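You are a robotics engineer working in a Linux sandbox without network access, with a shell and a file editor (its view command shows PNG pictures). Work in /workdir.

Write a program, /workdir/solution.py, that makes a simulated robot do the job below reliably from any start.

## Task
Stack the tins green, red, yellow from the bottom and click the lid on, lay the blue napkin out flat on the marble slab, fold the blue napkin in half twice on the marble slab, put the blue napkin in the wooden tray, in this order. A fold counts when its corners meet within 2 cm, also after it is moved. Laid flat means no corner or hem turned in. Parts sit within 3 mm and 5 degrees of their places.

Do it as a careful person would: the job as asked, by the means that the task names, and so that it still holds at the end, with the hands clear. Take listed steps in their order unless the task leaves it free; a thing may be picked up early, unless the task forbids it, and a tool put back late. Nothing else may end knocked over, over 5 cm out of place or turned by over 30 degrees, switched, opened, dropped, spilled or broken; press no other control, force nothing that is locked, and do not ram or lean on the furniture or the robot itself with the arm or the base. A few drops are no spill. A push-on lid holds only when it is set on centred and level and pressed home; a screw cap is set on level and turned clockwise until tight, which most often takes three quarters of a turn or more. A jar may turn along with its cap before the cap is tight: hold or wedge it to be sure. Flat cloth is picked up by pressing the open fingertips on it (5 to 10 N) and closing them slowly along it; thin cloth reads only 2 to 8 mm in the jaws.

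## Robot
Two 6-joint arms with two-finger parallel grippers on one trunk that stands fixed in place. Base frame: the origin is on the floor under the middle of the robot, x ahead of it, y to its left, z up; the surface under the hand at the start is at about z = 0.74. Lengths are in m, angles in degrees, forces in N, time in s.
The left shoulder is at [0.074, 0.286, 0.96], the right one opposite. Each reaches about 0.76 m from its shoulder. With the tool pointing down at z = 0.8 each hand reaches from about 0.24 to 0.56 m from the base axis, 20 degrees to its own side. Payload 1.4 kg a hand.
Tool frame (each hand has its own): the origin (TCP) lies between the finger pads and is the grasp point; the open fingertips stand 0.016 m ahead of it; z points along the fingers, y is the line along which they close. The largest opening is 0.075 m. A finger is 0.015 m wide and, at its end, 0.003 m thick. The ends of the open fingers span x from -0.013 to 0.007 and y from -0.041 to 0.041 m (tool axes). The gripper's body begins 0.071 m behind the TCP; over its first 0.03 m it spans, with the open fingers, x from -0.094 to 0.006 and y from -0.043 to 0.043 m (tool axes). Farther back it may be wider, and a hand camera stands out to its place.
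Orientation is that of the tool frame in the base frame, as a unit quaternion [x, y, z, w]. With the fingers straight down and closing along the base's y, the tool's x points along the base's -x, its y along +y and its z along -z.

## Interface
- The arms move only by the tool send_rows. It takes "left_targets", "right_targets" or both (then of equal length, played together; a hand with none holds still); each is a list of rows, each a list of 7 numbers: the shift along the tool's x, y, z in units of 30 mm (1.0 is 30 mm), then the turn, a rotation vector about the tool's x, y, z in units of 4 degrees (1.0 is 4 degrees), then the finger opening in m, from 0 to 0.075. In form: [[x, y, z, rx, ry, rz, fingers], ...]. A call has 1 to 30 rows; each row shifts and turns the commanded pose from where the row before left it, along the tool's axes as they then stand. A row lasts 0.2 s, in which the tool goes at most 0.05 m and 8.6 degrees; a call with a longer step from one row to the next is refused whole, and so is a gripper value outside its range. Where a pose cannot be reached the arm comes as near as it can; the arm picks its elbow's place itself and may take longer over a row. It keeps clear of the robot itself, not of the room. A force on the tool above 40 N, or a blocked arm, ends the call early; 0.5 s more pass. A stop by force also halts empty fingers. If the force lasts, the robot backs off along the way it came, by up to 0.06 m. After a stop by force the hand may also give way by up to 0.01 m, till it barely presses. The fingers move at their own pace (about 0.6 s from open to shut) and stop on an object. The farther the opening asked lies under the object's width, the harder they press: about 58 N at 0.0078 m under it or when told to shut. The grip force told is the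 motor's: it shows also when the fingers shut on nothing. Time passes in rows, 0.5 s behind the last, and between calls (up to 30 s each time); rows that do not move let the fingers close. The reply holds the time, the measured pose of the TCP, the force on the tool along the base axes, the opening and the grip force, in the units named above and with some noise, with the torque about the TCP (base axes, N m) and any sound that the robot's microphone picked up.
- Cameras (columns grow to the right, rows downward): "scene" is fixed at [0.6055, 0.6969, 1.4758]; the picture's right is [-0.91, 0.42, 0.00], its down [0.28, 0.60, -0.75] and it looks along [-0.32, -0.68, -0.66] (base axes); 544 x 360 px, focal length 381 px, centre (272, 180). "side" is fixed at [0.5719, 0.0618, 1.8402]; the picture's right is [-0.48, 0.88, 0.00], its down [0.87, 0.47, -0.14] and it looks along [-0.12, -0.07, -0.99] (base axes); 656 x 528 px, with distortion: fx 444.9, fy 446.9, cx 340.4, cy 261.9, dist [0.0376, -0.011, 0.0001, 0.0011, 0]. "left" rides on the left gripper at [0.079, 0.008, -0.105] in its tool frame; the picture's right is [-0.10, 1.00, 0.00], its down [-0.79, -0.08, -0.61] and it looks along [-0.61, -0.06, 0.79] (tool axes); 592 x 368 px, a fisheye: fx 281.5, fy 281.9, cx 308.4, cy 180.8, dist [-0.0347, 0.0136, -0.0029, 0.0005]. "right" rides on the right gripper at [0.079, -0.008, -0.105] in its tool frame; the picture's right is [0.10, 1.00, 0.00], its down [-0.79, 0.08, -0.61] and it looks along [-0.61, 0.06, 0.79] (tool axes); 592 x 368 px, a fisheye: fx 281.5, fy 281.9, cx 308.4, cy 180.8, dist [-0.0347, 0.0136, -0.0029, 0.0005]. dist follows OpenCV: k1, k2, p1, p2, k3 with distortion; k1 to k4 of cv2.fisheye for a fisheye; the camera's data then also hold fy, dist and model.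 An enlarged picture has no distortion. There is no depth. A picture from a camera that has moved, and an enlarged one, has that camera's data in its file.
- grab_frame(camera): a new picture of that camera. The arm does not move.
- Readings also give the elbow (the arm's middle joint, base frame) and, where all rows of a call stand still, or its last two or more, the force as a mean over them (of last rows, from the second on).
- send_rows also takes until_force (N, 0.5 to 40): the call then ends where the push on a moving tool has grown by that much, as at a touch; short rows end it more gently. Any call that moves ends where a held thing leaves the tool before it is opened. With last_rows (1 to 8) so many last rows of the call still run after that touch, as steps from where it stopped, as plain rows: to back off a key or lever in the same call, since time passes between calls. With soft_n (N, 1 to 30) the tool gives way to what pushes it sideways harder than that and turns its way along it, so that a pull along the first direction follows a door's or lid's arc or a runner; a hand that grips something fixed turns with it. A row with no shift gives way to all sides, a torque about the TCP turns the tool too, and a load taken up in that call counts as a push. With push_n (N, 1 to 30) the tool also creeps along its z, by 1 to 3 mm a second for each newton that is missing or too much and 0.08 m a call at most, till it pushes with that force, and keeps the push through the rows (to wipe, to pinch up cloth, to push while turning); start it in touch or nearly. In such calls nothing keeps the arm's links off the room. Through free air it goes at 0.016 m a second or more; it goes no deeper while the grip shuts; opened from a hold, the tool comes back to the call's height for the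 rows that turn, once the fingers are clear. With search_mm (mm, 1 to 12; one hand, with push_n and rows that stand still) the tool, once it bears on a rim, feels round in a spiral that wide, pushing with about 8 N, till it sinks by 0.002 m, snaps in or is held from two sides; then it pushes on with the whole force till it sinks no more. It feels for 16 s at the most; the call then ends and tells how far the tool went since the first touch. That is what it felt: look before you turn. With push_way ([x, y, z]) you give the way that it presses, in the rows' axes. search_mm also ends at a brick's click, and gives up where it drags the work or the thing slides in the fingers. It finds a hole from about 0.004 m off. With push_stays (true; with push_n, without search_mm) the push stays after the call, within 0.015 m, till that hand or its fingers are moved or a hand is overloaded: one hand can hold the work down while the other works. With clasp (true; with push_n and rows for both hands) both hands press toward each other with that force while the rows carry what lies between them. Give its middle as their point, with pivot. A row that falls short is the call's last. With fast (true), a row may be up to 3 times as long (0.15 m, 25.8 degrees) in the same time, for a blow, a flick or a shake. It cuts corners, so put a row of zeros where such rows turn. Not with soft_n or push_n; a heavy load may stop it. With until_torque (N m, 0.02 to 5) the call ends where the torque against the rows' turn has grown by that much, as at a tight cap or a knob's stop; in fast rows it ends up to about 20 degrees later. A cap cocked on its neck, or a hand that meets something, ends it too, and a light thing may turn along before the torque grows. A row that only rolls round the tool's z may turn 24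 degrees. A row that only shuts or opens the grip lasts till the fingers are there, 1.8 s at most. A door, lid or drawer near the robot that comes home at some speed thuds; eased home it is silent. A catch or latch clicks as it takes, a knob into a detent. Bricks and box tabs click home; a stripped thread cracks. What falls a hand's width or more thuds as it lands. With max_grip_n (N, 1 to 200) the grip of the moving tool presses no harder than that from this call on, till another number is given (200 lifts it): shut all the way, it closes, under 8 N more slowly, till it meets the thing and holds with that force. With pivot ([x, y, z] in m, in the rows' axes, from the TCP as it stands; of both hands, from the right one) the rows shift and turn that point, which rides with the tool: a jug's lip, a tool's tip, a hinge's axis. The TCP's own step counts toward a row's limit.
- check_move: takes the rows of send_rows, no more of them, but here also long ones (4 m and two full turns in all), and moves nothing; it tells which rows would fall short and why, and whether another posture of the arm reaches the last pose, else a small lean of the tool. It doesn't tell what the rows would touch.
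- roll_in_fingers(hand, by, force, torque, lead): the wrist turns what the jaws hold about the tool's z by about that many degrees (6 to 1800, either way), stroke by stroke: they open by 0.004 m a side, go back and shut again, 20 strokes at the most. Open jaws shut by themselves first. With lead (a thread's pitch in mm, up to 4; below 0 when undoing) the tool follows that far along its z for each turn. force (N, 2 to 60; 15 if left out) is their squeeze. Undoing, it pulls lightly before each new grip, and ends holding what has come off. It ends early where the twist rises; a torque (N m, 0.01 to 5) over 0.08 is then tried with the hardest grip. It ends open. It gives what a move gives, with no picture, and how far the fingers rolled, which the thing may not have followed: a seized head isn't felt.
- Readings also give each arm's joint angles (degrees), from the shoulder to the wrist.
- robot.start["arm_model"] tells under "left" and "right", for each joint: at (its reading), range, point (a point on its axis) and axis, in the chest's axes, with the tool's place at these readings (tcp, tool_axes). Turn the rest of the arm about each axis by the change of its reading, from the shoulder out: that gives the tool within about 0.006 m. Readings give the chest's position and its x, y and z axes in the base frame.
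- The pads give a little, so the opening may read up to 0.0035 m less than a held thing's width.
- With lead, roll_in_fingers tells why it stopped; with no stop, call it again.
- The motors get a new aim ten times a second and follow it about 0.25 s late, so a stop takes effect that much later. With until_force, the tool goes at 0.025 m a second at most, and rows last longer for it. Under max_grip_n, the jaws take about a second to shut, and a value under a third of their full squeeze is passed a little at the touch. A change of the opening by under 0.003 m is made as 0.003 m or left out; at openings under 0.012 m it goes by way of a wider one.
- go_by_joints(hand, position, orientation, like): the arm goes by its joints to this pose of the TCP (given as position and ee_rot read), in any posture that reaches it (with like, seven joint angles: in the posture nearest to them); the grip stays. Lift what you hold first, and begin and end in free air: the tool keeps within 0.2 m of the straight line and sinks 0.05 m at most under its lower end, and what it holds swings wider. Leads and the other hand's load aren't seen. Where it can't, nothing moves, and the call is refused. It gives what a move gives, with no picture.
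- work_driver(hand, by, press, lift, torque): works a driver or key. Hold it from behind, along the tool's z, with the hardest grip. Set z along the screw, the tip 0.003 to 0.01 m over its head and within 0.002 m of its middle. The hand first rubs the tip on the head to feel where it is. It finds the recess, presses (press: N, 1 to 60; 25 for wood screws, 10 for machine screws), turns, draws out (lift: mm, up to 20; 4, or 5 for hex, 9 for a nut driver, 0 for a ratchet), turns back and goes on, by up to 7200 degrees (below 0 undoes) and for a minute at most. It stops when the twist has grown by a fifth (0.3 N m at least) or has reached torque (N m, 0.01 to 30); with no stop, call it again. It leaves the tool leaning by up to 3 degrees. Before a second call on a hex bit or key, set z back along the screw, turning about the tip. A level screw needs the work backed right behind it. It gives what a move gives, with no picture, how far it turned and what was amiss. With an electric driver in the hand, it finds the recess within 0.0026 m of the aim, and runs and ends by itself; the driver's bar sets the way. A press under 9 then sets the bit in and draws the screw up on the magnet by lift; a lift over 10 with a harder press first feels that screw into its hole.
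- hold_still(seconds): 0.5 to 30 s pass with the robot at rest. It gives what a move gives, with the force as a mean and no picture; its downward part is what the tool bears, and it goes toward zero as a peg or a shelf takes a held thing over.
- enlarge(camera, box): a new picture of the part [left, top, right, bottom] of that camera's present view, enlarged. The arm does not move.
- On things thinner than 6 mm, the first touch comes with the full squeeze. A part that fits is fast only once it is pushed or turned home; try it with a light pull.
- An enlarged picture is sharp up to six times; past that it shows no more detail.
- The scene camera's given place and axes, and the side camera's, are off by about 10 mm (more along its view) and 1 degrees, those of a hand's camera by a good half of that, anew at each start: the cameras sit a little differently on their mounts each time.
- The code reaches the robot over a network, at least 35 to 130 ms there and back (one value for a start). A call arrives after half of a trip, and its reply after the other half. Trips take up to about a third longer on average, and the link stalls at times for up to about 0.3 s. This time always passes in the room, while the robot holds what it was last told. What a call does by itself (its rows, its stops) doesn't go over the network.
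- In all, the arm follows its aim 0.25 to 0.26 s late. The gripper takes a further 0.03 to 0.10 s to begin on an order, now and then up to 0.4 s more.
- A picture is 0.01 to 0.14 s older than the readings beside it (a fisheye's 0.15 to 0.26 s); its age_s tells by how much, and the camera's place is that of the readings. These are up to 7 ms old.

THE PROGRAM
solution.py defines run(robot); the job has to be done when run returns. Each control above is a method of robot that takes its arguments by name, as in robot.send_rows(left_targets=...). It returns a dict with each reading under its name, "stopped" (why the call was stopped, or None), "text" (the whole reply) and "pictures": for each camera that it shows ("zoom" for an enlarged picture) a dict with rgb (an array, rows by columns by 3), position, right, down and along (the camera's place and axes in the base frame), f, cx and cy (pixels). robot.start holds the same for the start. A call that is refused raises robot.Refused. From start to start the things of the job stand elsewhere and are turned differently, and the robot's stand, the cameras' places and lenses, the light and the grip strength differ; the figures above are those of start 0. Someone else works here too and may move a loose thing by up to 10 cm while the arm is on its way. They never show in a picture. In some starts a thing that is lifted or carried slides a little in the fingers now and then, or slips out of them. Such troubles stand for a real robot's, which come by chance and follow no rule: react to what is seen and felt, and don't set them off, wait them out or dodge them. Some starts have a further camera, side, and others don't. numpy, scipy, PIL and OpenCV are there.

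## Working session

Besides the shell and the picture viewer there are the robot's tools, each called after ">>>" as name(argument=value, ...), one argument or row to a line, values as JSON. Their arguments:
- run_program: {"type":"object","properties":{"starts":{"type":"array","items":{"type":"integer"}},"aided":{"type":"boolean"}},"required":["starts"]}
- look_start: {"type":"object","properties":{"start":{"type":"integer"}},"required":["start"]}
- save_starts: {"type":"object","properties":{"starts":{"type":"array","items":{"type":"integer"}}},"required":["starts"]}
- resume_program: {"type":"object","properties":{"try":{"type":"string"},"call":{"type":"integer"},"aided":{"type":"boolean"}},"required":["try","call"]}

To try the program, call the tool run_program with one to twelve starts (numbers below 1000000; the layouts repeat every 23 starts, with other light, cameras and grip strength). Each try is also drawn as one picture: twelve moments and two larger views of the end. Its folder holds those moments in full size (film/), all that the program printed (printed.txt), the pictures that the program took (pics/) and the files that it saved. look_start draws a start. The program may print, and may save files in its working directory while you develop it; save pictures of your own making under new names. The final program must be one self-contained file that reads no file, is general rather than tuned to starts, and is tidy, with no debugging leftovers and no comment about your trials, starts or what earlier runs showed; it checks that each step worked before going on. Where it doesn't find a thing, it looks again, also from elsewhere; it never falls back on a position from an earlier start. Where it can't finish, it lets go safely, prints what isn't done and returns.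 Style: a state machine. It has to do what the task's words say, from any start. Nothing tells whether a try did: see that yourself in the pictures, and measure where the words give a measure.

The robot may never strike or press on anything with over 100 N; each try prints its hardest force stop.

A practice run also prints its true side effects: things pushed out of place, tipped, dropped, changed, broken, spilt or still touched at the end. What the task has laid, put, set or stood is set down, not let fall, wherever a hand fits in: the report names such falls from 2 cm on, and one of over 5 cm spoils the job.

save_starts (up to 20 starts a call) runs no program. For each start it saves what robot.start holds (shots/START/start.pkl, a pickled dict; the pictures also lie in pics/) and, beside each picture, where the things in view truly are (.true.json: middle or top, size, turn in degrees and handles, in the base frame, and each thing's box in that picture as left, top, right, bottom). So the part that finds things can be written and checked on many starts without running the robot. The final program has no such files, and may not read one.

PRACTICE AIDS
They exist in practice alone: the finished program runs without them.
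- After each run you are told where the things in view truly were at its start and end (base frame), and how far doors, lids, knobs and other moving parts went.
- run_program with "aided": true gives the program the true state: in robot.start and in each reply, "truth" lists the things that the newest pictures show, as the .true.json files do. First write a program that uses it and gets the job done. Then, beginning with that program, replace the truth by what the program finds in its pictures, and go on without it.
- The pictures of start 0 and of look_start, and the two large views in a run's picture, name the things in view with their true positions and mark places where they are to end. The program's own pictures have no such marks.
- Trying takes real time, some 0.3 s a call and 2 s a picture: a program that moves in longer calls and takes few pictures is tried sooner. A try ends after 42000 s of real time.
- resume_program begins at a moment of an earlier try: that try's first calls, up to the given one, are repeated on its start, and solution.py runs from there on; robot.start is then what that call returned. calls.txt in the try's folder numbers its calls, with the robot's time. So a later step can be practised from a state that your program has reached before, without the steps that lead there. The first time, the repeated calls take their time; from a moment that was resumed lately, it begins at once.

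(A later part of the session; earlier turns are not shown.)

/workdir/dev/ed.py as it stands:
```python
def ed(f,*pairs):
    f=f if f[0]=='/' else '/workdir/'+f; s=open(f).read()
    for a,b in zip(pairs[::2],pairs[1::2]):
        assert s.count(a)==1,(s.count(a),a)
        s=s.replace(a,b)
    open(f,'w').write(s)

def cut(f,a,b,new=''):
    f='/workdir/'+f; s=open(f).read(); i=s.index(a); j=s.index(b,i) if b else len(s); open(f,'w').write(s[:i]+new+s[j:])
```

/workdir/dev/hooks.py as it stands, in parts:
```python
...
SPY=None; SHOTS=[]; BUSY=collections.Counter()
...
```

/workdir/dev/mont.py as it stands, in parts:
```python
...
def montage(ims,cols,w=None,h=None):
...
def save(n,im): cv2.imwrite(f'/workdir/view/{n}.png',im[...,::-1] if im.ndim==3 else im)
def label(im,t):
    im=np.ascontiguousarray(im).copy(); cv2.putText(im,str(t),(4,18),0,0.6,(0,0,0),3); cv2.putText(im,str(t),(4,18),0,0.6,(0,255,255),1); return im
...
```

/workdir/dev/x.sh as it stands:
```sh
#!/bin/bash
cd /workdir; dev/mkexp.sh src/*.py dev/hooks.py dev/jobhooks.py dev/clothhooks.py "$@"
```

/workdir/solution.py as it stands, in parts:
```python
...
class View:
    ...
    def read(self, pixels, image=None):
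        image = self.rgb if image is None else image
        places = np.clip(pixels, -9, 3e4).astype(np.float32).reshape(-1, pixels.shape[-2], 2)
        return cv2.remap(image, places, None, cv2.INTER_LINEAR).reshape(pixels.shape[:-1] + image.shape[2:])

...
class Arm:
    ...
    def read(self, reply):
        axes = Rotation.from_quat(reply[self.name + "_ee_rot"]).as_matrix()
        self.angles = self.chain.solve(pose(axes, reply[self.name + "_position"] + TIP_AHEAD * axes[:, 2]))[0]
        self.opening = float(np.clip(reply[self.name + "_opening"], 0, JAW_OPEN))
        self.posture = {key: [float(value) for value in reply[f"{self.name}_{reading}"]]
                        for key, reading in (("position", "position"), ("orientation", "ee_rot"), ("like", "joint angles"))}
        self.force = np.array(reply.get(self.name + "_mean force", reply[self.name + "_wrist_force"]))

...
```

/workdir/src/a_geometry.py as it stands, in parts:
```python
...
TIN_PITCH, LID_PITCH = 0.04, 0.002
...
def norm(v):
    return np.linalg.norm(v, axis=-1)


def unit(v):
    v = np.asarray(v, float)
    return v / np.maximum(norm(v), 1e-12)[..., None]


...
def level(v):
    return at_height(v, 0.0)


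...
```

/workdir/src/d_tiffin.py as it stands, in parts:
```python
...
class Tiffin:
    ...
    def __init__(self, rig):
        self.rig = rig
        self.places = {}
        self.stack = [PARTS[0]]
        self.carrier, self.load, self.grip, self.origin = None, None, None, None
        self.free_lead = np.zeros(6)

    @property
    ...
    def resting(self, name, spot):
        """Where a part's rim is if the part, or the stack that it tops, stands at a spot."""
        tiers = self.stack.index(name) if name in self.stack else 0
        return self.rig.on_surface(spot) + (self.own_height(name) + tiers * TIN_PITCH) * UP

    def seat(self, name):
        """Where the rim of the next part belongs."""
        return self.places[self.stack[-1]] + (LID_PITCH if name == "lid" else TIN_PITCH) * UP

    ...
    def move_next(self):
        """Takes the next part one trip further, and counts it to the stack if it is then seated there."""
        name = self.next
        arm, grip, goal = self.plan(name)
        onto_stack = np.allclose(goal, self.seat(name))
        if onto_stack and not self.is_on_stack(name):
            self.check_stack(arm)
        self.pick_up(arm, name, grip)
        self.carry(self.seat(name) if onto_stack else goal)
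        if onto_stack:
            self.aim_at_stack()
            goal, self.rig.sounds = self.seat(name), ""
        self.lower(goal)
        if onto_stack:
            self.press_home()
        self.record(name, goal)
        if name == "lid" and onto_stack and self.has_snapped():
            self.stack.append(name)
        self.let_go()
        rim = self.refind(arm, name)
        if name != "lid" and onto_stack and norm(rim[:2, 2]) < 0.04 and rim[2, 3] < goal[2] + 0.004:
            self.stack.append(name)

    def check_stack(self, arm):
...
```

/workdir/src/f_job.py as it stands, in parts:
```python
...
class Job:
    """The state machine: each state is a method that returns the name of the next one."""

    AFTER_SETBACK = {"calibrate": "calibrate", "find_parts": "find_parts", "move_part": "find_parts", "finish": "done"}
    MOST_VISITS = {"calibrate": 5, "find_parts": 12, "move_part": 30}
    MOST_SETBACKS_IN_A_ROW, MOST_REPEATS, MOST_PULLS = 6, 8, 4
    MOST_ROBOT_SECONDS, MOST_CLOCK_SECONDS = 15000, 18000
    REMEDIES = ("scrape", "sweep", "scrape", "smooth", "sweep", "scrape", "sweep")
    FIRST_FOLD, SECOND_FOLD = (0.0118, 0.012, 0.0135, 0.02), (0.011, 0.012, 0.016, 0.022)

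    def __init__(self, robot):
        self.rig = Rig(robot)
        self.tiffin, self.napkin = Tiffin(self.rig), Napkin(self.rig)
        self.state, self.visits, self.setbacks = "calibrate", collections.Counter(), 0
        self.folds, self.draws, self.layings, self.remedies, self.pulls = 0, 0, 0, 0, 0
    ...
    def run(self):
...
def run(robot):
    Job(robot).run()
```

```bash
cd /workdir; cp solution.py bak/238/ran238.txt; grep "PLAN\|aimed\|refind\|STATE" runs/236_start181/log.txt | sed -n 20,62p | cut -c1-100 | grep -B1 "STATE\|aimed" | grep -v "^--\|STATE"; ls runs/238_start200 runs/238_start200/pics | head -20; ls runs/238_start200/pics | wc -l; ls runs/238_start220/pics | tail -30 | tr '\n' ' '
python - <<'E'
import glob,re
# what the check after each placing on the stack saw
n=0
for f in sorted(glob.glob('/workdir/runs/2[23][0-9]_*/log.txt')):
    L=open(f).read().splitlines(); aimed=None; out=[]; plan=None
    for l in L:
        if 'PLAN' in l: plan=l.split('PLAN')[1]; aimed=None
        elif 'aimed' in l: aimed=l.split('aimed')[1]
        elif 'refind' in l and aimed and 'lid' not in l: out.append((plan,aimed,l.split('refind')[1])); aimed=None
    n+=len(out)>0
    if len(out)>2:
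        print(f.split('/')[-2])
        for o in out: print('   ',*[re.sub(r' +',' ',x).replace('array','') for x in o])
print(n)
E
```

```text
[230 267s 266r]   refind red [0.3793 0.2546 0.8278] [ 13.9 -32. ]
[246 287s 289r]   aimed (array([ 3.,  3., 53.]), 1) [-0.4 -0.1 61.8]
[269 307s 315r]   refind red [0.3789 0.2598 0.8278] [-1.4 -5.2]
[279 318s 324r]   refind red [0.3788 0.2592 0.8278] [-0.7 -5.6]
[294 335s 346r]   aimed (array([ 3.,  1., 54.]), 2) [ 0.3 -0.4 60.5]
[314 352s 370r]   refind red [0.382  0.2611 0.8248] [ 0.7 -1.1]
[324 362s 379r]   refind red [0.3814 0.2604 0.8245] [ 0.8 -0.9]
[339 379s 400r]   aimed (array([ 4.,  1., 56.]), 2) [ 1.9  0.4 60.8]
[357 394s 420r]   refind red [0.3823 0.2628 0.8251] [ 0.7 -1.1]
[372 410s 433r]   refind yellow [0.3804 0.4135 0.7861] [ 0.2 -0.2]
[388 427s 454r]   aimed (array([ 1., -1., 60.]), 0) [ 0.6 -1.  61.5]
[408 444s 475r]   refind yellow [0.383  0.2629 0.866 ] [ 0.8 -0.9]
[441 478s 508r]   refind lid [ 0.3894 -0.0003  0.7576] [ 0.3 -1. ]
[456 495s 521r]   refind lid [ 0.3896 -0.0031  0.7577] [-0.2  0.3]
[477 517s 545r]   aimed (array([-1.,  0., 53.]), 1) [-0.7  0.4 24.5]
[500 537s 576r]   refind lid [0.3833 0.2635 0.8675] [-0.4 -0.4]
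runs/238_start200:
calls.txt
film
film.png
pics
printed.txt
solution.py

runs/238_start200/pics:
000_left.json
000_left.png
000_right.json
000_right.png
000_scene.json
000_scene.png
000_side.json
000_side.png
001_left.json
001_left.png
002_right.json
482
751_zoom.json 751_zoom.png 753_zoom.json 753_zoom.png 758_zoom.json 758_zoom.png 763_zoom.json 763_zoom.png 773_zoom.json 773_zoom.png 777_zoom.json 777_zoom.png 784_zoom.json 784_zoom.png 788_zoom.json 788_zoom.png 803_zoom.json 803_zoom.png 819_zoom.json 819_zoom.png 823_zoom.json 823_zoom.png 836_zoom.json 836_zoom.png 853_zoom.json 853_zoom.png 857_zoom.json 857_zoom.png 862_zoom.json 862_zoom.png 224_start102
     red left [0.2895 0.5491 0.8246]  (([ 0., 1., 61.]), 1) [-0.2 0.7 62.9]  red [0.2874 0.5472 0.8299] [-4.4 -6. ]
     red left [0.2881 0.5483 0.8254]  (([-1., -1., 61.]), 1) [-0.9 -1.3 62.7]  red [0.2876 0.546 0.827 ] [ 0.7 -0.5]
     yellow left [0.2876 0.546 0.867 ]  (([-1., 1., 61.]), 1) [-0.4 -0.4 63.1]  yellow [0.2875 0.5466 0.8666] [ 0.8 -0.2]
224_start108
     red left [0.3704 0.244 0.8227]  (([ 1., 1., 60.]), 1) [ 0.2 -0.4 62.7]  red [0.3683 0.2437 0.8286] [-5.8 -3.5]
     red left [0.3696 0.2446 0.8245]  (([ 2., 2., 59.]), 1) [ 0.8 1. 60.6]  red [0.3682 0.2436 0.825 ] [ 0.9 -0.6]
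     yellow left [0.3682 0.2436 0.865 ]  (([-1., 0., 62.]), 0) [-0.4 -0.6 62.4]  yellow [0.3688 0.2427 0.8651] [-0.1 -0.3]
224_start93
     red left [0.3004 0.2404 0.8224]  (([ 1., 4., 64.]), 1) [-0.6 0.3 62.6]  red [0.2976 0.242 0.8285] [-5.5 -1.7]
     red left [0.2975 0.2417 0.8248]  (([ 0., 0., 61.]), 1) [-0.1 -1. 62.4]  red [0.2966 0.2412 0.8285] [-4.1 -2.1]
     red left [0.2966 0.2421 0.8245]  (([ 1., 0., 60.]), 1) [ 0.1 -0.2 61.9]  red [0.2974 0.2413 0.8256] [ 0.7 -0.9]
     yellow left [0.2974 0.2413 0.8656]  (([-1., 0., 61.]), 1) [-0.7 -0.8 62.8]  yellow [0.2986 0.2429 0.8639] [-0.9 -0.5]
225_start126
     red left [0.2064 0.4666 0.8246]  (([ 0., 0., 60.]), 0) [-0. -0.1 61. ]  red [0.2079 0.466 0.8257] [ 0. -0.]
     yellow left [0.2079 0.466 0.8657]  (([ 2., -1., 60.]), 2) [ 0.5 -1.2 61.4]  yellow [0.2079 0.466 0.8681] [-6.5 0.8]
     yellow left [0.2076 0.4664 0.8645]  (([ 2., 0., 60.]), 1) [ 0.4 0.3 61.5]  yellow [0.2101 0.467 0.8657] [ 0.9 -1.1]
225_start129
     red left [0.3344 0.1966 0.8233]  (([-1., 1., 62.]), 1) [-0.6 1.1 63. ]  red [0.3347 0.1984 0.825 ] [-0.1 -0.3]
     yellow left [0.3365 0.1992 0.8618]  (([ 1., 1., 60.]), 1) [-0.4 -0.9 63.1]  yellow [0.3345 0.1979 0.8684] [ -6.1 -11.5]
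     yellow left [0.3351 0.1992 0.8644]  (([ 1., 1., 60.]), 1) [ 0.1 0.6 62.3]  yellow [0.336 0.1988 0.8654] [ 0.4 -0. ]
225_start134
     red left [0.3058 0.2879 0.8216]  (([ 1., -1., 61.]), 1) [ 0.3 0.1 62.9]  red [0.3061 0.2849 0.8239] [-0.3 0.6]
     yellow left [0.3061 0.2849 0.8639]  (([-1., 0., 61.]), 1) [-1.4 -1.3 62.4]  yellow [0.3046 0.2877 0.8679] [-0.2 -4.1]
     yellow left [0.305 0.2879 0.864 ]  (([ 2., 0., 61.]), 2) [ 0.2 -0.5 62.9]  yellow [0.3061 0.288 0.8675] [-4.5 -3.9]
     yellow left [0.3063 0.2883 0.8635]  (([ 2., 1., 59.]), 1) [ 0.3 -0.3 62.1]  yellow [0.3077 0.2887 0.8673] [-6.4 -2.7]
     yellow left [0.3076 0.2883 0.8633]  (([ 0., 3., 57.]), 3) [ 0.5 1.5 59.1]  yellow [0.31 0.2894 0.8631] [ 0.3 -1. ]
225_start135
     red left [0.392 0.2637 0.8215]  (([ 1., 4., 58.]), 2) [-0.6 0.7 62.2]  red [0.3895 0.2632 0.8285] [-3. -5.1]
     red left [0.3897 0.2646 0.8242]  (([ 2., 1., 58.]), 1) [ 0.7 0.3 60.6]  red [0.3893 0.2635 0.8251] [ 0.9 -0.9]
     yellow left [0.3893 0.2635 0.8651]  (([ 0., 1., 63.]), 1) [-0. 1. 63.7]  yellow [0.3894 0.2635 0.8655] [ 0.6 -0.6]
226_start138
     red left [0.339 0.199 0.8187]  (([ 1., 1., 62.]), 1) [ 0.1 0.8 62.6]  red [0.3385 0.2054 0.8262] [-5.9 -2.1]
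     red left [0.3371 0.2059 0.825 ]  (([ 2., 0., 59.]), 1) [ 0.3 0.4 61.8]  red [0.338 0.206 0.826] [-7.5 -0.3]
     red left [0.3386 0.2054 0.8244]  (([ 1., 0., 60.]), 1) [ 0.4 0.9 61.5]  red [0.3383 0.2054 0.8257] [ 0.4 -0.7]
     yellow left [0.3383 0.2054 0.8657]  (([ 0., -1., 61.]), 0) [ 0.5 -0.8 61.9]  yellow [0.3394 0.2047 0.865 ] [-0.2 -0.3]
226_start140
     red left [0.259 0.2269 0.8254]  (([ 3., 4., 63.]), 2) [ 1. -1.1 61. ]  red [0.2585 0.2278 0.8302] [-3.6 -4.2]
     red left [0.2591 0.2281 0.8265]  (([ 2., 2., 59.]), 2) [-0.1 0.2 61.7]  red [0.2593 0.227 0.8275] [ 1.1 -0.3]
     yellow left [0.2593 0.227 0.8675]  (([ 0., 2., 60.]), 1) [-1. -0.6 62.3]  yellow [0.2606 0.2293 0.8664] [-0.2 0.2]
226_start142
     red left [0.2987 0.4108 0.8245]  (([-1., 0., 62.]), 0) [ 0.5 -0.2 61.3]  red [0.2971 0.4106 0.8266] [-0.1 -0.3]
     yellow left [0.2971 0.4106 0.8666]  (([ 2., 0., 60.]), 2) [ 0.6 -0.6 62.1]  yellow [0.2999 0.4097 0.8673] [-3.6 0.5]
     yellow left [0.2978 0.4108 0.8649]  (([ 1., 2., 60.]), 1) [-0.4 0.5 62.4]  yellow [0.2978 0.4106 0.8681] [-4.5 -3. ]
     yellow left [0.2989 0.4103 0.8649]  (([ 1., -1., 60.]), 1) [ 0.7 -1.1 61.9]  yellow [0.2988 0.4113 0.8646] [-0.2 -0.4]
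226_start143
     red left [0.27 0.4462 0.8245]  (([ 1., 3., 58.]), 2) [-1.1 0.3 61.8]  red [0.2694 0.4301 0.8262] [ -3. -37.1]
     red left [0.2678 0.4459 0.8256]  (([ 0., 3., 59.]), 1) [-1.3 1. 62.4]  red [0.2698 0.4456 0.8266] [ 1.1 -0.4]
     yellow left [0.2698 0.4456 0.8666]  (([ 0., 1., 60.]), 1) [-0.3 0.1 61.5]  yellow [0.2688 0.4459 0.8665] [0.8 0.3]
226_start147
     red left [0.2475 0.1644 0.8216]  (([-1., 0., 62.]), 1) [-0.4 -1.3 61. ]  red [0.2481 0.1646 0.8275] [ 2.5 -5.3]
     red left [0.2467 0.1669 0.8249]  (([-1., 2., 64.]), 1) [-0.3 -0.2 61.8]  red [0.2481 0.1647 0.8277] [-0.4 -4.1]
     red left [0.2469 0.1667 0.8251]  (([-2., 4., 64.]), 1) [-0.7 1.4 62. ]  red [0.248 0.1655 0.8272] [ 1.4 -4. ]
     red left [0.2467 0.1668 0.825 ]  (([-2., 3., 63.]), 1) [-1.4 0.7 61.3]  red [0.2478 0.1665 0.8248] [-0.5 0.1]
     yellow left [0.2478 0.1665 0.8648]  (([-2., 2., 63.]), 1) [-0.7 0.6 61.7]  yellow [0.2472 0.168 0.8649] [0.1 0. ]
226_start154
     red left [0.3715 0.2458 0.8223]  (([ 1., 3., 60.]), 1) [-1. 0.9 63. ]  red [0.3692 0.2452 0.8298] [-4.3 -6. ]
     red left [0.369 0.2471 0.8252]  (([ 2., 2., 58.]), 1) [-0.6 1.3 61.4]  red [0.37 0.246 0.8291] [-4.7 -2.8]
     red left [0.3691 0.2465 0.825 ]  (([ 2., 2., 59.]), 2) [ 0.3 0.5 61.7]  red [0.3688 0.246 0.8296] [-7.1 -2.2]
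     red left [0.3692 0.2463 0.8251]  (([ 1., 2., 59.]), 2) [-1.4 0.4 62.3]  red [0.3671 0.2461 0.8291] [-7.7 -1.5]
     red left [0.3683 0.2469 0.8254]  (([ 2., 1., 60.]), 2) [-0.5 -0.1 62.2]  red [0.3676 0.2471 0.8294] [-5. -0.7]
     red left [0.3676 0.247 0.8254]  (([ 3., 1., 59.]), 2) [ 0.8 0.2 61.8]  red [0.366 0.2475 0.8293] [-5. -3.]
     red left [0.3672 0.2487 0.8258]  (([ 2., 2., 60.]), 2) [ 0.4 0.8 62.6]  red [0.3683 0.2481 0.8261] [ 0.6 -1.1]
     yellow left [0.3683 0.2481 0.8661]  (([ 0., 0., 62.]), 1) [ 0.2 -1.2 62.2]  yellow [0.3701 0.2474 0.8664] [-0.2 -0.6]
235_start166
     red left [0.2714 0.4474 0.8244]  (([-1., 0., 59.]), 1) [-1.7 -1.4 62.1]  red [0.2714 0.4459 0.8287] [-1.1 -4.9]
     red left [0.2708 0.4467 0.8239]  (([ 1., 2., 59.]), 1) [-0.1 0.2 62. ]  red [0.2705 0.4473 0.8257] [ 0.6 -0.6]
     yellow left [0.2705 0.4473 0.8657]  (([ 1., 2., 59.]), 0) [ 1.2 0.6 61.7]  yellow [0.2698 0.4477 0.8662] [0.3 0.1]
235_start173
     red left [0.2612 0.5503 0.8254]  (([-1., 0., 60.]), 1) [-0. -0.3 60.7]  red [0.2621 0.55 0.8274] [ 0.3 -0.6]
     yellow left [0.2614 0.5505 0.8656]  (([ 1., 1., 61.]), 1) [ 0.8 -0.2 63.4]  yellow [0.2614 0.5483 0.8705] [-1.5 -7.1]
     yellow left [0.2605 0.55 0.8658]  (([ 0., 2., 59.]), 1) [-0.2 0.2 61.7]  yellow [0.2615 0.5486 0.87 ] [-3. -4.9]
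     yellow left [0.2613 0.5486 0.8656]  (([ 0., 1., 59.]), 1) [-0.2 -0.1 61.9]  yellow [0.2614 0.5492 0.8671] [1. 0.2]
235_start176
     red left [0.2687 0.5757 0.8252]  (([ 2., 1., 61.]), 1) [-0.2 0.8 62.2]  red [0.2698 0.5739 0.8266] [ 0.5 -1.4]
     yellow left [0.2698 0.5739 0.8666]  (([-2., -2., 64.]), 2) [ 1.9 -0.1 61.9]  yellow [0.2717 0.5742 0.8684] [5.3 1.5]
     yellow left [0.2708 0.5737 0.8663]  (([-1., 3., 59.]), 1) [-0.6 0.7 61.5]  yellow [0.2704 0.5754 0.8672] [ 0.1 -0.7]
236_start163
     red left [0.2589 0.2284 0.8259]  (([ 1., 3., 64.]), 2) [-0.6 -1.2 61.8]  red [0.2588 0.2284 0.8301] [-4.5 -3.9]
     red left [0.2594 0.2307 0.8255]  (([ 3., 3., 59.]), 2) [ 1.5 1.5 61.5]  red [0.258 0.228 0.8265] [0.6 0.1]
     yellow left [0.258 0.228 0.8665]  (([ 1., 4., 60.]), 1) [-1. 0.3 63.4]  yellow [0.2579 0.2274 0.8687] [-3.7 -4.6]
     yellow left [0.2579 0.2282 0.8654]  (([ 0., 0., 60.]), 1) [ 0.3 -0.9 61.6]  yellow [0.2598 0.2304 0.8648] [-0. -1.2]
236_start164
     red left [0.2695 0.2521 0.8238]  (([ 1., 1., 63.]), 1) [ 0.2 -0.6 62.6]  red [0.2676 0.2501 0.8297] [-2.4 -5.7]
     red left [0.2678 0.2513 0.8261]  (([-1., -1., 60.]), 1) [-2.2 -3.3 63.5]  red [0.2701 0.2492 0.8296] [-4.2 -5.3]
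     red left [0.2689 0.2513 0.8257]  (([ 0., 2., 58.]), 2) [-1.6 -0.7 62.1]  red [0.2655 0.2305 0.8375] [-11.4 -19.4]
     red left [0.2718 0.2503 0.8256]  (([ 0., 1., 61.]), 2) [ 0. 0.2 62.8]  red [0.2735 0.2507 0.8244] [-0.5 -1.5]
     yellow left [0.2735 0.2507 0.8644]  (([ 0., 1., 60.]), 1) [-0.6 -0.6 62.5]  yellow [0.2746 0.2504 0.8664] [ 0.2 -0.5]
236_start177
     red left [0.3715 0.2451 0.8228]  (([ 1., 4., 59.]), 1) [-0.9 0.9 62.7]  red [0.3705 0.2456 0.8294] [-2.9 -4.7]
     red left [0.3698 0.2464 0.825 ]  (([ 2., 2., 59.]), 2) [-0.4 1. 61.8]  red [0.3701 0.2447 0.8265] [ 0.8 -1.1]
     yellow left [0.3701 0.2447 0.8665]  (([-1., 0., 63.]), 0) [-1.5 0.1 63.2]  yellow [0.372 0.2432 0.8661] [-0.3 -0.6]
236_start181
     red left [0.3881 0.2627 0.8183]  (([ 3., 3., 53.]), 1) [-0.4 -0.1 61.8]  red [0.3789 0.2598 0.8278] [-1.4 -5.2]
     red left [0.3787 0.2608 0.8185]  (([ 3., 1., 54.]), 2) [ 0.3 -0.4 60.5]  red [0.382 0.2611 0.8248] [ 0.7 -1.1]
     red left [0.3797 0.2602 0.82 ]  (([ 4., 1., 56.]), 2) [ 1.9 0.4 60.8]  red [0.3823 0.2628 0.8251] [ 0.7 -1.1]
     yellow left [0.3823 0.2628 0.8651]  (([ 1., -1., 60.]), 0) [ 0.6 -1. 61.5]  yellow [0.383 0.2629 0.866 ] [ 0.8 -0.9]
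236_start189
     red left [0.2685 0.4468 0.8252]  (([ 1., 2., 58.]), 1) [-0.7 -0.4 61.5]  red [0.2714 0.4471 0.8293] [ -0.2 -11.9]
     red left [0.2707 0.447 0.8246]  (([ 1., 2., 59.]), 1) [ 0.3 0. 61.6]  red [0.2709 0.448 0.8259] [ 0.8 -0.2]
     yellow left [0.2709 0.448 0.8659]  (([ 0., 0., 59.]), 0) [ 0.1 -1. 61.4]  yellow [0.2706 0.4486 0.8663] [0.3 0.3]
236_start192
     red left [0.24 0.4309 0.8255]  (([ 0., 1., 62.]), 1) [-0.2 1.4 62. ]  red [0.2422 0.4296 0.826 ] [ 0.1 -0.1]
     yellow left [0.2422 0.4296 0.866 ]  (([-1., 1., 60.]), 1) [-0.8 -1.6 62.2]  yellow [0.2412 0.4303 0.8693] [-0.8 -5. ]
     yellow left [0.2413 0.4306 0.8656]  (([ 1., 3., 61.]), 1) [ 0.6 0.9 63.2]  yellow [0.2405 0.4305 0.866 ] [0.7 0.1]
60
```

View /workdir/runs/238_start220/film.png

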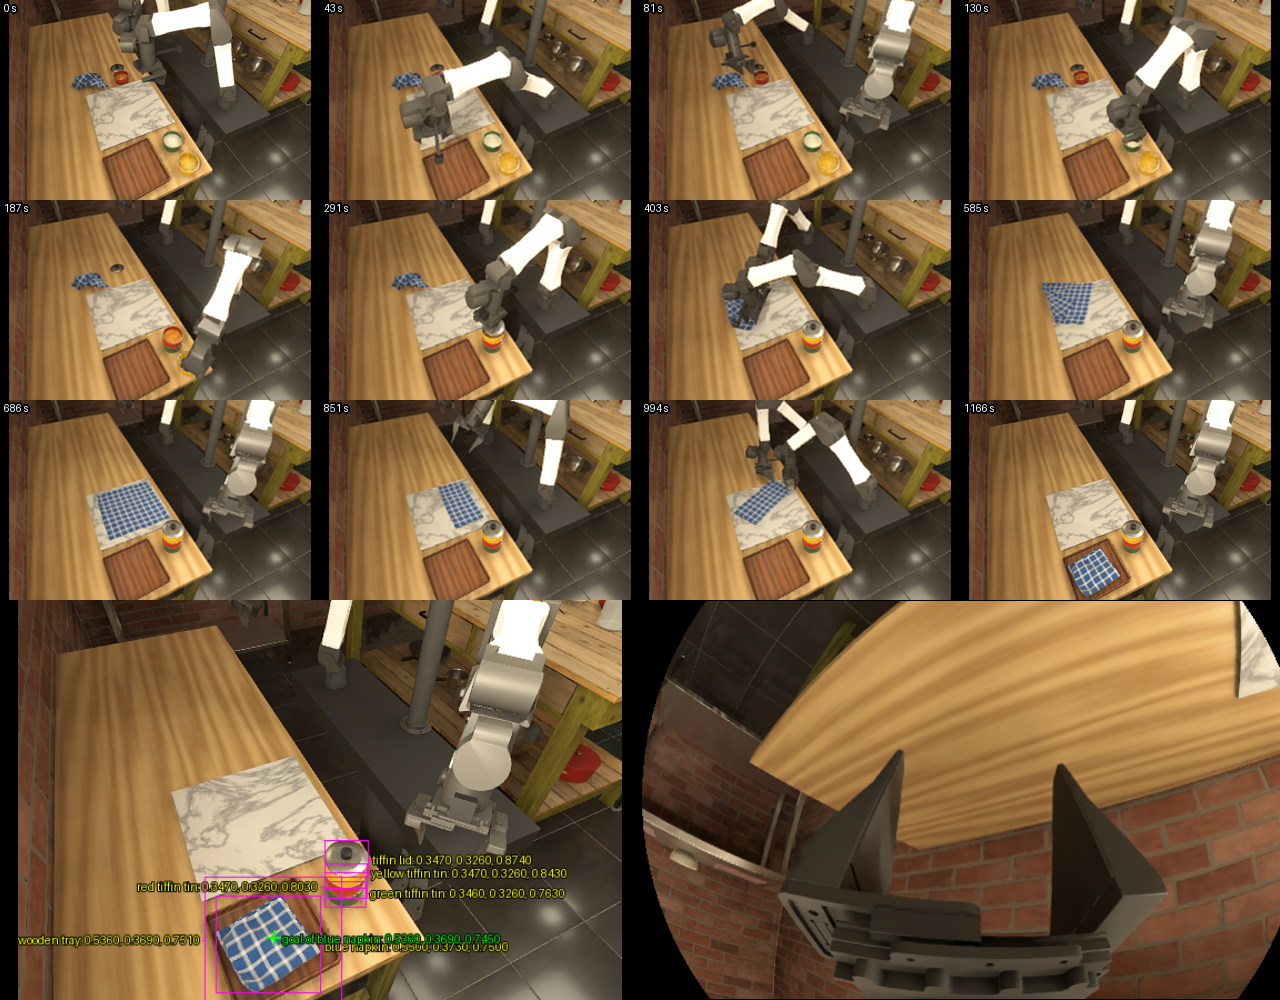

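```bash
cd /workdir/dev; cat > /tmp/e.py <<'E'
from ed import ed
ed('src/d_tiffin.py',
'''        self.free_lead = np.zeros(6)
''','''        self.free_lead, self.nudge = np.zeros(6), np.zeros(3)
''',
'''            goal, self.rig.sounds = self.seat(name), ""
''','''            goal, self.rig.sounds = self.seat(name) + self.nudge, ""
''',
'''        if name != "lid" and onto_stack and norm(rim[:2, 2]) < 0.04 and rim[2, 3] < goal[2] + 0.004:
            self.stack.append(name)
''','''        if name != "lid" and onto_stack:
            self.check_seat(name, rim, goal)

    def check_seat(self, name, rim, goal):
        """Counts a level, sunken tin to the stack; one that rides on the rim is next set down farther towards its low side."""
        height = max(goal[2], self.resting(self.stack[-1], goal)[2] + TIN_PITCH)
        if norm(rim[:2, 2]) >= 0.04:
            self.nudge = self.nudge / 2 + 0.0015 * unit(level(rim[:3, 2]))
        elif rim[2, 3] < height + 0.004:
            self.stack.append(name)
            self.nudge = np.zeros(3)
''')
ed('src/f_job.py','15000, 18000','17000, 36000')
E
PYTHONPATH=. python /tmp/e.py; cd ..; cat > exp/tif.py <<'E'
def main(job):
    if SPY.truth: job.MOST_VISITS={**job.MOST_VISITS,'find_napkin':0}; job.MOST_CLOCK_SECONDS=520
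    job.run()
E
dev/x.sh exp/tif.py; python -c "import solution"
```

```text
(no output)
```

>>> run_program(
  starts=[200,181,154,177,163,147,142,138],
  aided=true,
)

```text
start 200: the program ran to its end; ended at 429 s after 409 calls; force stops 0; side effects: none; picture: runs/239_start200/film.png
truly, at the start (base frame, m): green tiffin tin middle [0.371, 0.25, 0.763], turned -7.0 degrees; red tiffin tin middle [0.416, -0.266, 0.763], turned -91.0 degrees; yellow tiffin tin middle [0.41, 0.374, 0.763], turned -74.0 degrees; tiffin lid middle [0.402, -0.387, 0.754], turned -3.0 degrees; blue napkin middle [0.613, -0.363, 0.764], its own corners [[0.617, -0.33, 0.741], [0.698, -0.381, 0.742], [0.666, -0.309, 0.741], [0.546, -0.318, 0.741]], 14% lying open; marble slab top [0.51, -0.01, 0.75], turned -90.0 degrees; lunch tray top [0.589, 0.312, 0.745], turned -90.0 degrees; wooden tray middle [0.589, 0.312, 0.751], turned -90.0 degrees
truly, at the end (base frame, m): green tiffin tin middle [0.37, 0.251, 0.763], turned -4.0 degrees; red tiffin tin middle [0.371, 0.251, 0.803], turned 53.0 degrees; yellow tiffin tin middle [0.37, 0.252, 0.843], turned -79.0 degrees; tiffin lid middle [0.37, 0.252, 0.874], turned 74.0 degrees; blue napkin middle [0.613, -0.363, 0.764], its own corners [[0.617, -0.33, 0.741], [0.698, -0.381, 0.742], [0.666, -0.309, 0.741], [0.546, -0.318, 0.741]], 14% lying open; marble slab top [0.51, -0.01, 0.75], turned -90.0 degrees; lunch tray top [0.589, 0.312, 0.745], turned -90.0 degrees
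Not done: lay the napkin flat and fold it; fold the napkin a second time; put the napkin in the tray.

start 181: the program ran to its end; ended at 406 s after 378 calls; force stops 0; side effects: none; picture: runs/239_start181/film.png
truly, at the start (base frame, m): green tiffin tin middle [0.391, 0.264, 0.763], turned -160.0 degrees; red tiffin tin middle [0.431, -0.243, 0.763], turned 177.0 degrees; yellow tiffin tin middle [0.388, 0.417, 0.763], turned 16.0 degrees; tiffin lid middle [0.453, -0.358, 0.754], turned 98.0 degrees; blue napkin middle [0.627, -0.312, 0.761], its own corners [[0.616, -0.297, 0.741], [0.724, -0.296, 0.741], [0.639, -0.253, 0.741], [0.496, -0.283, 0.744]], 19% lying open; marble slab top [0.51, -0.01, 0.75], turned -90.0 degrees; lunch tray top [0.577, 0.303, 0.745], turned -88.0 degrees; wooden tray middle [0.577, 0.303, 0.751], turned -88.0 degrees
truly, at the end (base frame, m): green tiffin tin middle [0.391, 0.264, 0.763], turned -160.0 degrees; red tiffin tin middle [0.391, 0.264, 0.803], turned -41.0 degrees; yellow tiffin tin middle [0.392, 0.265, 0.843], turned 15.0 degrees; tiffin lid middle [0.392, 0.265, 0.874], turned -169.0 degrees; blue napkin middle [0.627, -0.312, 0.761], its own corners [[0.616, -0.297, 0.741], [0.724, -0.296, 0.741], [0.639, -0.253, 0.741], [0.496, -0.283, 0.744]], 19% lying open; marble slab top [0.51, -0.01, 0.75], turned -90.0 degrees; lunch tray top [0.577, 0.303, 0.745], turned -88.0 degrees
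Not done: lay the napkin flat and fold it; fold the napkin a second time; put the napkin in the tray.

start 154: the program ran to its end; ended at 404 s after 374 calls; force stops 0; side effects: none; picture: runs/239_start154/film.png
truly, at the start (base frame, m): green tiffin tin middle [0.371, 0.25, 0.763], turned -7.0 degrees; red tiffin tin middle [0.416, -0.266, 0.763], turned -91.0 degrees; yellow tiffin tin middle [0.41, 0.374, 0.763], turned -74.0 degrees; tiffin lid middle [0.402, -0.387, 0.754], turned -3.0 degrees; blue napkin middle [0.614, -0.363, 0.764], its own corners [[0.617, -0.33, 0.741], [0.698, -0.381, 0.742], [0.666, -0.309, 0.741], [0.546, -0.318, 0.741]], 14% lying open; marble slab top [0.51, -0.01, 0.75], turned -90.0 degrees; lunch tray top [0.588, 0.312, 0.745], turned -90.0 degrees; wooden tray middle [0.588, 0.312, 0.751], turned -90.0 degrees
truly, at the end (base frame, m): green tiffin tin middle [0.373, 0.249, 0.763], turned -8.0 degrees; red tiffin tin middle [0.373, 0.249, 0.803], turned 48.0 degrees; yellow tiffin tin middle [0.374, 0.249, 0.843], turned -77.0 degrees; tiffin lid middle [0.374, 0.249, 0.874], turned 73.0 degrees; blue napkin middle [0.614, -0.363, 0.764], its own corners [[0.617, -0.33, 0.741], [0.698, -0.381, 0.742], [0.666, -0.309, 0.741], [0.546, -0.318, 0.741]], 14% lying open; marble slab top [0.51, -0.01, 0.75], turned -90.0 degrees; lunch tray top [0.588, 0.312, 0.745], turned -90.0 degrees
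Not done: lay the napkin flat and fold it; fold the napkin a second time; put the napkin in the tray.

start 177: the program ran to its end; ended at 443 s after 421 calls; force stops 0; side effects: none; picture: runs/239_start177/film.png
truly, at the start (base frame, m): green tiffin tin middle [0.371, 0.25, 0.763], turned -7.0 degrees; red tiffin tin middle [0.416, -0.266, 0.763], turned -91.0 degrees; yellow tiffin tin middle [0.41, 0.374, 0.763], turned -74.0 degrees; tiffin lid middle [0.402, -0.387, 0.754], turned -3.0 degrees; blue napkin middle [0.614, -0.363, 0.764], its own corners [[0.617, -0.33, 0.741], [0.698, -0.381, 0.742], [0.666, -0.309, 0.741], [0.546, -0.318, 0.741]], 14% lying open; marble slab top [0.51, -0.01, 0.75], turned -90.0 degrees; lunch tray top [0.588, 0.312, 0.745], turned -90.0 degrees; wooden tray middle [0.588, 0.312, 0.751], turned -90.0 degrees
truly, at the end (base frame, m): green tiffin tin middle [0.369, 0.248, 0.763], turned -5.0 degrees; red tiffin tin middle [0.37, 0.247, 0.803], turned 49.0 degrees; yellow tiffin tin middle [0.371, 0.248, 0.843], turned -77.0 degrees; tiffin lid middle [0.371, 0.248, 0.874], turned 68.0 degrees; blue napkin middle [0.614, -0.363, 0.764], its own corners [[0.617, -0.33, 0.741], [0.698, -0.381, 0.742], [0.666, -0.309, 0.741], [0.546, -0.318, 0.741]], 14% lying open; marble slab top [0.51, -0.01, 0.75], turned -90.0 degrees; lunch tray top [0.588, 0.312, 0.745], turned -90.0 degrees
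Not done: lay the napkin flat and fold it; fold the napkin a second time; put the napkin in the tray.

start 163: the program ran to its end; ended at 368 s after 326 calls; force stops 0; side effects: none; picture: runs/239_start163/film.png
truly, at the start (base frame, m): green tiffin tin middle [0.255, 0.22, 0.763], turned -70.0 degrees; red tiffin tin middle [0.269, -0.24, 0.763], turned -93.0 degrees; yellow tiffin tin middle [0.295, 0.35, 0.763], turned 24.0 degrees; tiffin lid middle [0.378, -0.393, 0.754], turned 108.0 degrees; blue napkin middle [0.535, -0.304, 0.763], its own corners [[0.539, -0.291, 0.741], [0.62, -0.354, 0.741], [0.563, -0.262, 0.741], [0.436, -0.247, 0.742]], 16% lying open; marble slab top [0.41, -0.01, 0.75], turned -90.0 degrees; lunch tray top [0.484, 0.3, 0.745], turned -90.0 degrees; wooden tray middle [0.484, 0.3, 0.751], turned -90.0 degrees
truly, at the end (base frame, m): green tiffin tin middle [0.253, 0.223, 0.763], turned -67.0 degrees; red tiffin tin middle [0.253, 0.224, 0.803], turned -107.0 degrees; yellow tiffin tin middle [0.254, 0.224, 0.843], turned 26.0 degrees; tiffin lid middle [0.254, 0.224, 0.874], turned -180.0 degrees; blue napkin middle [0.535, -0.304, 0.763], its own corners [[0.539, -0.291, 0.741], [0.62, -0.354, 0.741], [0.563, -0.262, 0.741], [0.436, -0.247, 0.742]], 16% lying open; marble slab top [0.41, -0.01, 0.75], turned -90.0 degrees; lunch tray top [0.484, 0.3, 0.745], turned -90.0 degrees; wooden tray middle [0.484, 0.3, 0.751], turned -90.0 degrees
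Not done: lay the napkin flat and fold it; fold the napkin a second time; put the napkin in the tray.

start 147: the program ran to its end; ended at 446 s after 398 calls; force stops 0; side effects: none; picture: runs/239_start147/film.png
truly, at the start (base frame, m): green tiffin tin middle [0.247, 0.169, 0.763], turned -90.0 degrees; red tiffin tin middle [0.252, -0.31, 0.763], turned -76.0 degrees; yellow tiffin tin middle [0.269, 0.29, 0.763], turned 128.0 degrees; tiffin lid middle [0.21, -0.449, 0.754], turned -61.0 degrees; blue napkin middle [0.487, -0.407, 0.765], its own corners [[0.482, -0.379, 0.741], [0.581, -0.429, 0.741], [0.509, -0.363, 0.752], [0.408, -0.371, 0.741]], 16% lying open; marble slab top [0.36, -0.06, 0.75], turned -90.0 degrees; lunch tray top [0.497, 0.27, 0.745], turned -90.0 degrees; wooden tray middle [0.497, 0.27, 0.751], turned -90.0 degrees
truly, at the end (base frame, m): green tiffin tin middle [0.247, 0.169, 0.763], turned -90.0 degrees; red tiffin tin middle [0.246, 0.168, 0.803], turned -2.0 degrees; yellow tiffin tin middle [0.247, 0.168, 0.843], turned 133.0 degrees; tiffin lid middle [0.247, 0.168, 0.874], turned 11.0 degrees; blue napkin middle [0.487, -0.407, 0.765], its own corners [[0.482, -0.379, 0.741], [0.581, -0.429, 0.741], [0.509, -0.363, 0.752], [0.408, -0.371, 0.741]], 16% lying open; marble slab top [0.36, -0.06, 0.75], turned -90.0 degrees; lunch tray top [0.497, 0.27, 0.745], turned -90.0 degrees; wooden tray middle [0.497, 0.27, 0.751], turned -90.0 degrees
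Not done: lay the napkin flat and fold it; fold the napkin a second time; put the napkin in the tray.

start 142: the program ran to its end; ended at 299 s after 267 calls; force stops 0; side effects: none; picture: runs/239_start142/film.png
truly, at the start (base frame, m): green tiffin tin middle [0.297, 0.412, 0.763], turned 11.0 degrees; red tiffin tin middle [0.221, -0.09, 0.763], turned -88.0 degrees; yellow tiffin tin middle [0.266, 0.525, 0.763], turned 1.0 degrees; tiffin lid middle [0.248, -0.215, 0.754], turned 120.0 degrees; blue napkin middle [0.47, -0.148, 0.764], its own corners [[0.456, -0.116, 0.741], [0.556, -0.129, 0.741], [0.475, -0.092, 0.743], [0.381, -0.144, 0.748]], 15% lying open; marble slab top [0.36, 0.14, 0.75], turned -90.0 degrees; lunch tray top [0.509, 0.459, 0.745], turned -96.0 degrees; wooden tray middle [0.509, 0.459, 0.751], turned -96.0 degrees
truly, at the end (base frame, m): green tiffin tin middle [0.229, 0.4, 0.763], turned 12.0 degrees; red tiffin tin middle [0.23, 0.4, 0.803], turned -19.0 degrees; yellow tiffin tin middle [0.23, 0.4, 0.843], turned 7.0 degrees; tiffin lid middle [0.23, 0.4, 0.874], turned 168.0 degrees; blue napkin middle [0.47, -0.148, 0.764], its own corners [[0.456, -0.116, 0.741], [0.556, -0.129, 0.741], [0.475, -0.092, 0.743], [0.381, -0.144, 0.748]], 15% lying open; marble slab top [0.36, 0.14, 0.75], turned -90.0 degrees; lunch tray top [0.509, 0.459, 0.745], turned -96.0 degrees; wooden tray middle [0.509, 0.459, 0.751], turned -96.0 degrees
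Not done: lay the napkin flat and fold it; fold the napkin a second time; put the napkin in the tray.

start 138: the program ran to its end; ended at 381 s after 365 calls; force stops 0; side effects: none; picture: runs/239_start138/film.png
truly, at the start (base frame, m): green tiffin tin middle [0.337, 0.206, 0.763], turned 160.0 degrees; red tiffin tin middle [0.405, -0.297, 0.763], turned -81.0 degrees; yellow tiffin tin middle [0.341, 0.346, 0.763], turned -42.0 degrees; tiffin lid middle [0.407, -0.416, 0.754], turned 176.0 degrees; blue napkin middle [0.556, -0.423, 0.765], its own corners [[0.573, -0.392, 0.741], [0.646, -0.455, 0.744], [0.631, -0.39, 0.747], [0.474, -0.369, 0.741]], 16% lying open; marble slab top [0.46, -0.06, 0.75], turned -90.0 degrees; lunch tray top [0.535, 0.251, 0.745], turned -89.0 degrees; wooden tray middle [0.535, 0.251, 0.751], turned -89.0 degrees
truly, at the end (base frame, m): green tiffin tin middle [0.337, 0.206, 0.763], turned 159.0 degrees; red tiffin tin middle [0.338, 0.206, 0.803], turned 18.0 degrees; yellow tiffin tin middle [0.339, 0.206, 0.843], turned -44.0 degrees; tiffin lid middle [0.339, 0.206, 0.874], turned -105.0 degrees; blue napkin middle [0.556, -0.423, 0.765], its own corners [[0.573, -0.392, 0.741], [0.646, -0.455, 0.744], [0.631, -0.39, 0.747], [0.474, -0.369, 0.741]], 16% lying open; marble slab top [0.46, -0.06, 0.75], turned -90.0 degrees; lunch tray top [0.535, 0.251, 0.745], turned -89.0 degrees
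Not done: lay the napkin flat and fold it; fold the napkin a second time; put the napkin in the tray.
```

```bash
cd /workdir; cat src/*.py > solution.py; python - <<'E'
import glob,re
for f in sorted(glob.glob('/workdir/runs/239_*/log.txt')):
    L=open(f).read().splitlines(); aimed=None; plan=None; print(f.split('/')[-2],L[-1])
    for l in L:
        if 'PLAN' in l: plan=l.split('PLAN')[1]; aimed=None
        elif 'aimed' in l: aimed=l.split('aimed')[1]
        elif 'SETBACK' in l or 'Error' in l: print('   ',l[:150])
        elif 'refind' in l and aimed: print('   ',*[re.sub(r' +',' ',x).replace('array','') for x in (plan,aimed,l.split('refind')[1])]); aimed=None
E
```

```text
239_start138 [365 381s 367r] END
     red left [0.338 0.2009 0.8212]  (([ 0., -1., 62.]), 1) [-0.3 -0.4 62.4]  red [0.3365 0.2052 0.8253] [ 0.6 -0.7]
     yellow left [0.3365 0.2052 0.8653]  (([ 0., 1., 62.]), 0) [-0.5 0.9 63.6]  yellow [0.3377 0.2049 0.8647] [ 0. -0.4]
    [293 306s 291r] SETBACK move_part Setback('stopped in row 9 (left hand): the held thing left the tool; the commanded pose is now the measured one') ['
    [312 327s 307r] SETBACK move_part Setback('the lid part is not where it was') ['move_part', 'move_next', 'pick_up', 'refind']
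     lid left [0.3411 0.2077 0.8649]  (([-1., 1., 53.]), 1) [-0.8 0.5 25.1]  lid [0.3388 0.2057 0.867 ] [-0.4 0.1]
239_start142 [267 299s 289r] END
    [113 132s 112r] SETBACK move_part Setback('the green part is not where it was') ['move_part', 'move_next', 'check_stack', 'refind']
     red left [0.2305 0.3981 0.8249]  (([ 1., -1., 62.]), 0) [ 0.5 -0.9 61.8]  red [0.231 0.3973 0.8267] [-0.2 -0.4]
     yellow left [0.231 0.3973 0.8667]  (([ 0., 1., 61.]), 1) [ 0.2 -0.6 63.1]  yellow [0.2305 0.3987 0.8659] [ 0.9 -0. ]
     lid left [0.2305 0.3987 0.8679]  (([ 0., 1., 52.]), 1) [-0.1 0.8 24.4]  lid [0.2317 0.3971 0.8687] [ 0.2 -0.3]
239_start147 [398 446s 429r] END
    [131 161s 132r] SETBACK move_part Setback('stopped in row 5 (right hand): the held thing left the tool; the commanded pose is now the measured one') [
     red left [0.2464 0.1661 0.8231]  (([-2., -2., 60.]), 1) [-0.6 0.5 61.2]  red [0.2463 0.1653 0.8246] [-0.6 -0.1]
     yellow left [0.2463 0.1653 0.8646]  (([ 1., 2., 59.]), 2) [ 0.1 -1.1 63.1]  yellow [0.2467 0.1669 0.8682] [-0.6 -5.8]
     yellow left [0.2455 0.1675 0.8646]  (([ 1., 1., 60.]), 1) [-0. 0.2 61.7]  yellow [0.2476 0.1646 0.8658] [ 0.8 -0.3]
     lid left [0.2476 0.1646 0.8678]  (([-1., 0., 52.]), 0) [-0.8 -0.2 23.4]  lid [0.2464 0.1649 0.8673] [0.5 0.1]
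239_start154 [374 404s 383r] END
     red left [0.3713 0.2458 0.8227]  (([ 2., 3., 59.]), 2) [ 0.8 0.7 61.5]  red [0.37 0.2462 0.8293] [-4.1 -3. ]
     red left [0.3692 0.2466 0.8254]  (([ 2., 1., 58.]), 2) [ 0.1 0.6 60.9]  red [0.3718 0.2451 0.8262] [ 0.7 -1.2]
     yellow left [0.3718 0.2451 0.8662]  (([ 0., 0., 63.]), 1) [-0.2 -0.2 63. ]  yellow [0.3735 0.2444 0.8664] [-0.3 -0.7]
     lid left [0.3735 0.2444 0.8684]  (([-1., 0., 53.]), 0) [-0. -0.3 23.8]  lid [0.3724 0.2442 0.8681] [-0.2 -0.4]
239_start163 [326 368s 351r] END
     red left [0.2588 0.2282 0.8254]  (([-1., -1., 61.]), 1) [-1.2 4.8 62.8]  red [0.2596 0.229 0.8297] [-3.2 7.2]
     red left [0.2604 0.2238 0.8261]  (([ 3., 1., 61.]), 2) [ 1.2 -0. 62.8]  red [0.2563 0.2308 0.8263] [ 0.6 -0.2]
     yellow left [0.2563 0.2308 0.8663]  (([ 0., 3., 60.]), 2) [-1. -0.1 63.4]  yellow [0.2579 0.2334 0.8645] [-1.2 0.3]
     lid left [0.2579 0.2334 0.8665]  (([-1., 0., 53.]), 0) [-0.2 0. 24. ]  lid [0.2587 0.2325 0.8689] [0.3 0.2]
239_start177 [421 443s 433r] END
     red left [0.3715 0.2448 0.8228]  (([ 1., 2., 60.]), 1) [-0.4 -0.7 63.3]  red [0.3693 0.2448 0.8291] [-4.8 -5.4]
     red left [0.3694 0.2458 0.825 ]  (([ 2., 2., 59.]), 2) [-0.3 1.1 61.8]  red [0.368 0.244 0.8289] [-4.4 -0.3]
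     red left [0.368 0.2447 0.8248]  (([ 2., 2., 60.]), 2) [ 0.5 1.1 62.2]  red [0.3673 0.2424 0.8254] [ 0.6 -0.7]
     yellow left [0.3673 0.2424 0.8654]  (([ 0., 0., 63.]), 0) [-0.4 -0.5 63.6]  yellow [0.3703 0.2417 0.866 ] [-0.1 -0.5]
     lid left [0.3703 0.2417 0.868 ]  (([-1., 0., 51.]), 0) [-0.4 -0.6 22.6]  lid [0.37 0.2422 0.8676] [-0.1 0.1]
239_start181 [378 406s 393r] END
     red left [0.3894 0.2617 0.8221]  (([ 1., 5., 58.]), 2) [-0.9 2. 62.7]  red [0.3863 0.2609 0.8285] [-7.6 -5.2]
     red left [0.3871 0.2624 0.8238]  (([ 2., 1., 57.]), 1) [ 0.2 -0.3 60.7]  red [0.387 0.2615 0.8246] [ 0.6 -1.4]
     yellow left [0.387 0.2615 0.8646]  (([ 0., 0., 61.]), 0) [-0.6 -0.5 62.4]  yellow [0.3877 0.2609 0.8657] [ 0.5 -0.4]
     lid left [0.3877 0.2609 0.8677]  (([-2., 0., 52.]), 1) [-1.3 0.1 23.6]  lid [0.3877 0.2613 0.867 ] [-0.7 -0.1]
239_start200 [409 429s 420r] END
     red left [0.3715 0.2454 0.8226]  (([ 0., 1., 58.]), 1) [-1.4 -0.5 62. ]  red [0.3699 0.2458 0.8293] [-4.6 -2.6]
     red left [0.3707 0.2447 0.8242]  (([ 3., 2., 57.]), 2) [-0.3 0.9 61.1]  red [0.3704 0.2464 0.8284] [-6.7 -1.9]
     red left [0.3716 0.2467 0.8243]  (([ 4., 1., 58.]), 1) [ 1.2 0.1 60.8]  red [0.3701 0.247 0.8255] [ 0.8 -0.5]
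     yellow left [0.3701 0.247 0.8655]  (([-1., 0., 61.]), 0) [-0.7 -0.1 62.2]  yellow [0.3703 0.2475 0.8656] [-0.1 -0.4]
     lid left [0.3703 0.2475 0.8676]  (([-1., 0., 52.]), 1) [-0.7 0.6 24.2]  lid [0.37 0.2471 0.8676] [-0.2 -0.3]
```

```bash
cd /workdir; mkdir -p bak/239; cp src/*.py bak/239/; cd dev; python - <<'E'
from lib import *
import glob
fs=sorted(glob.glob('/workdir/runs/238_start220/pics/*_zoom.png'),key=lambda f:int(f.split('/')[-1].split('_')[0]))[-20:]
save('v',montage([label(cv2.imread(f)[...,::-1].copy(),f.split('/')[-1][:3]) for f in fs],5,380,330))
E
```

```text
(no output)
```

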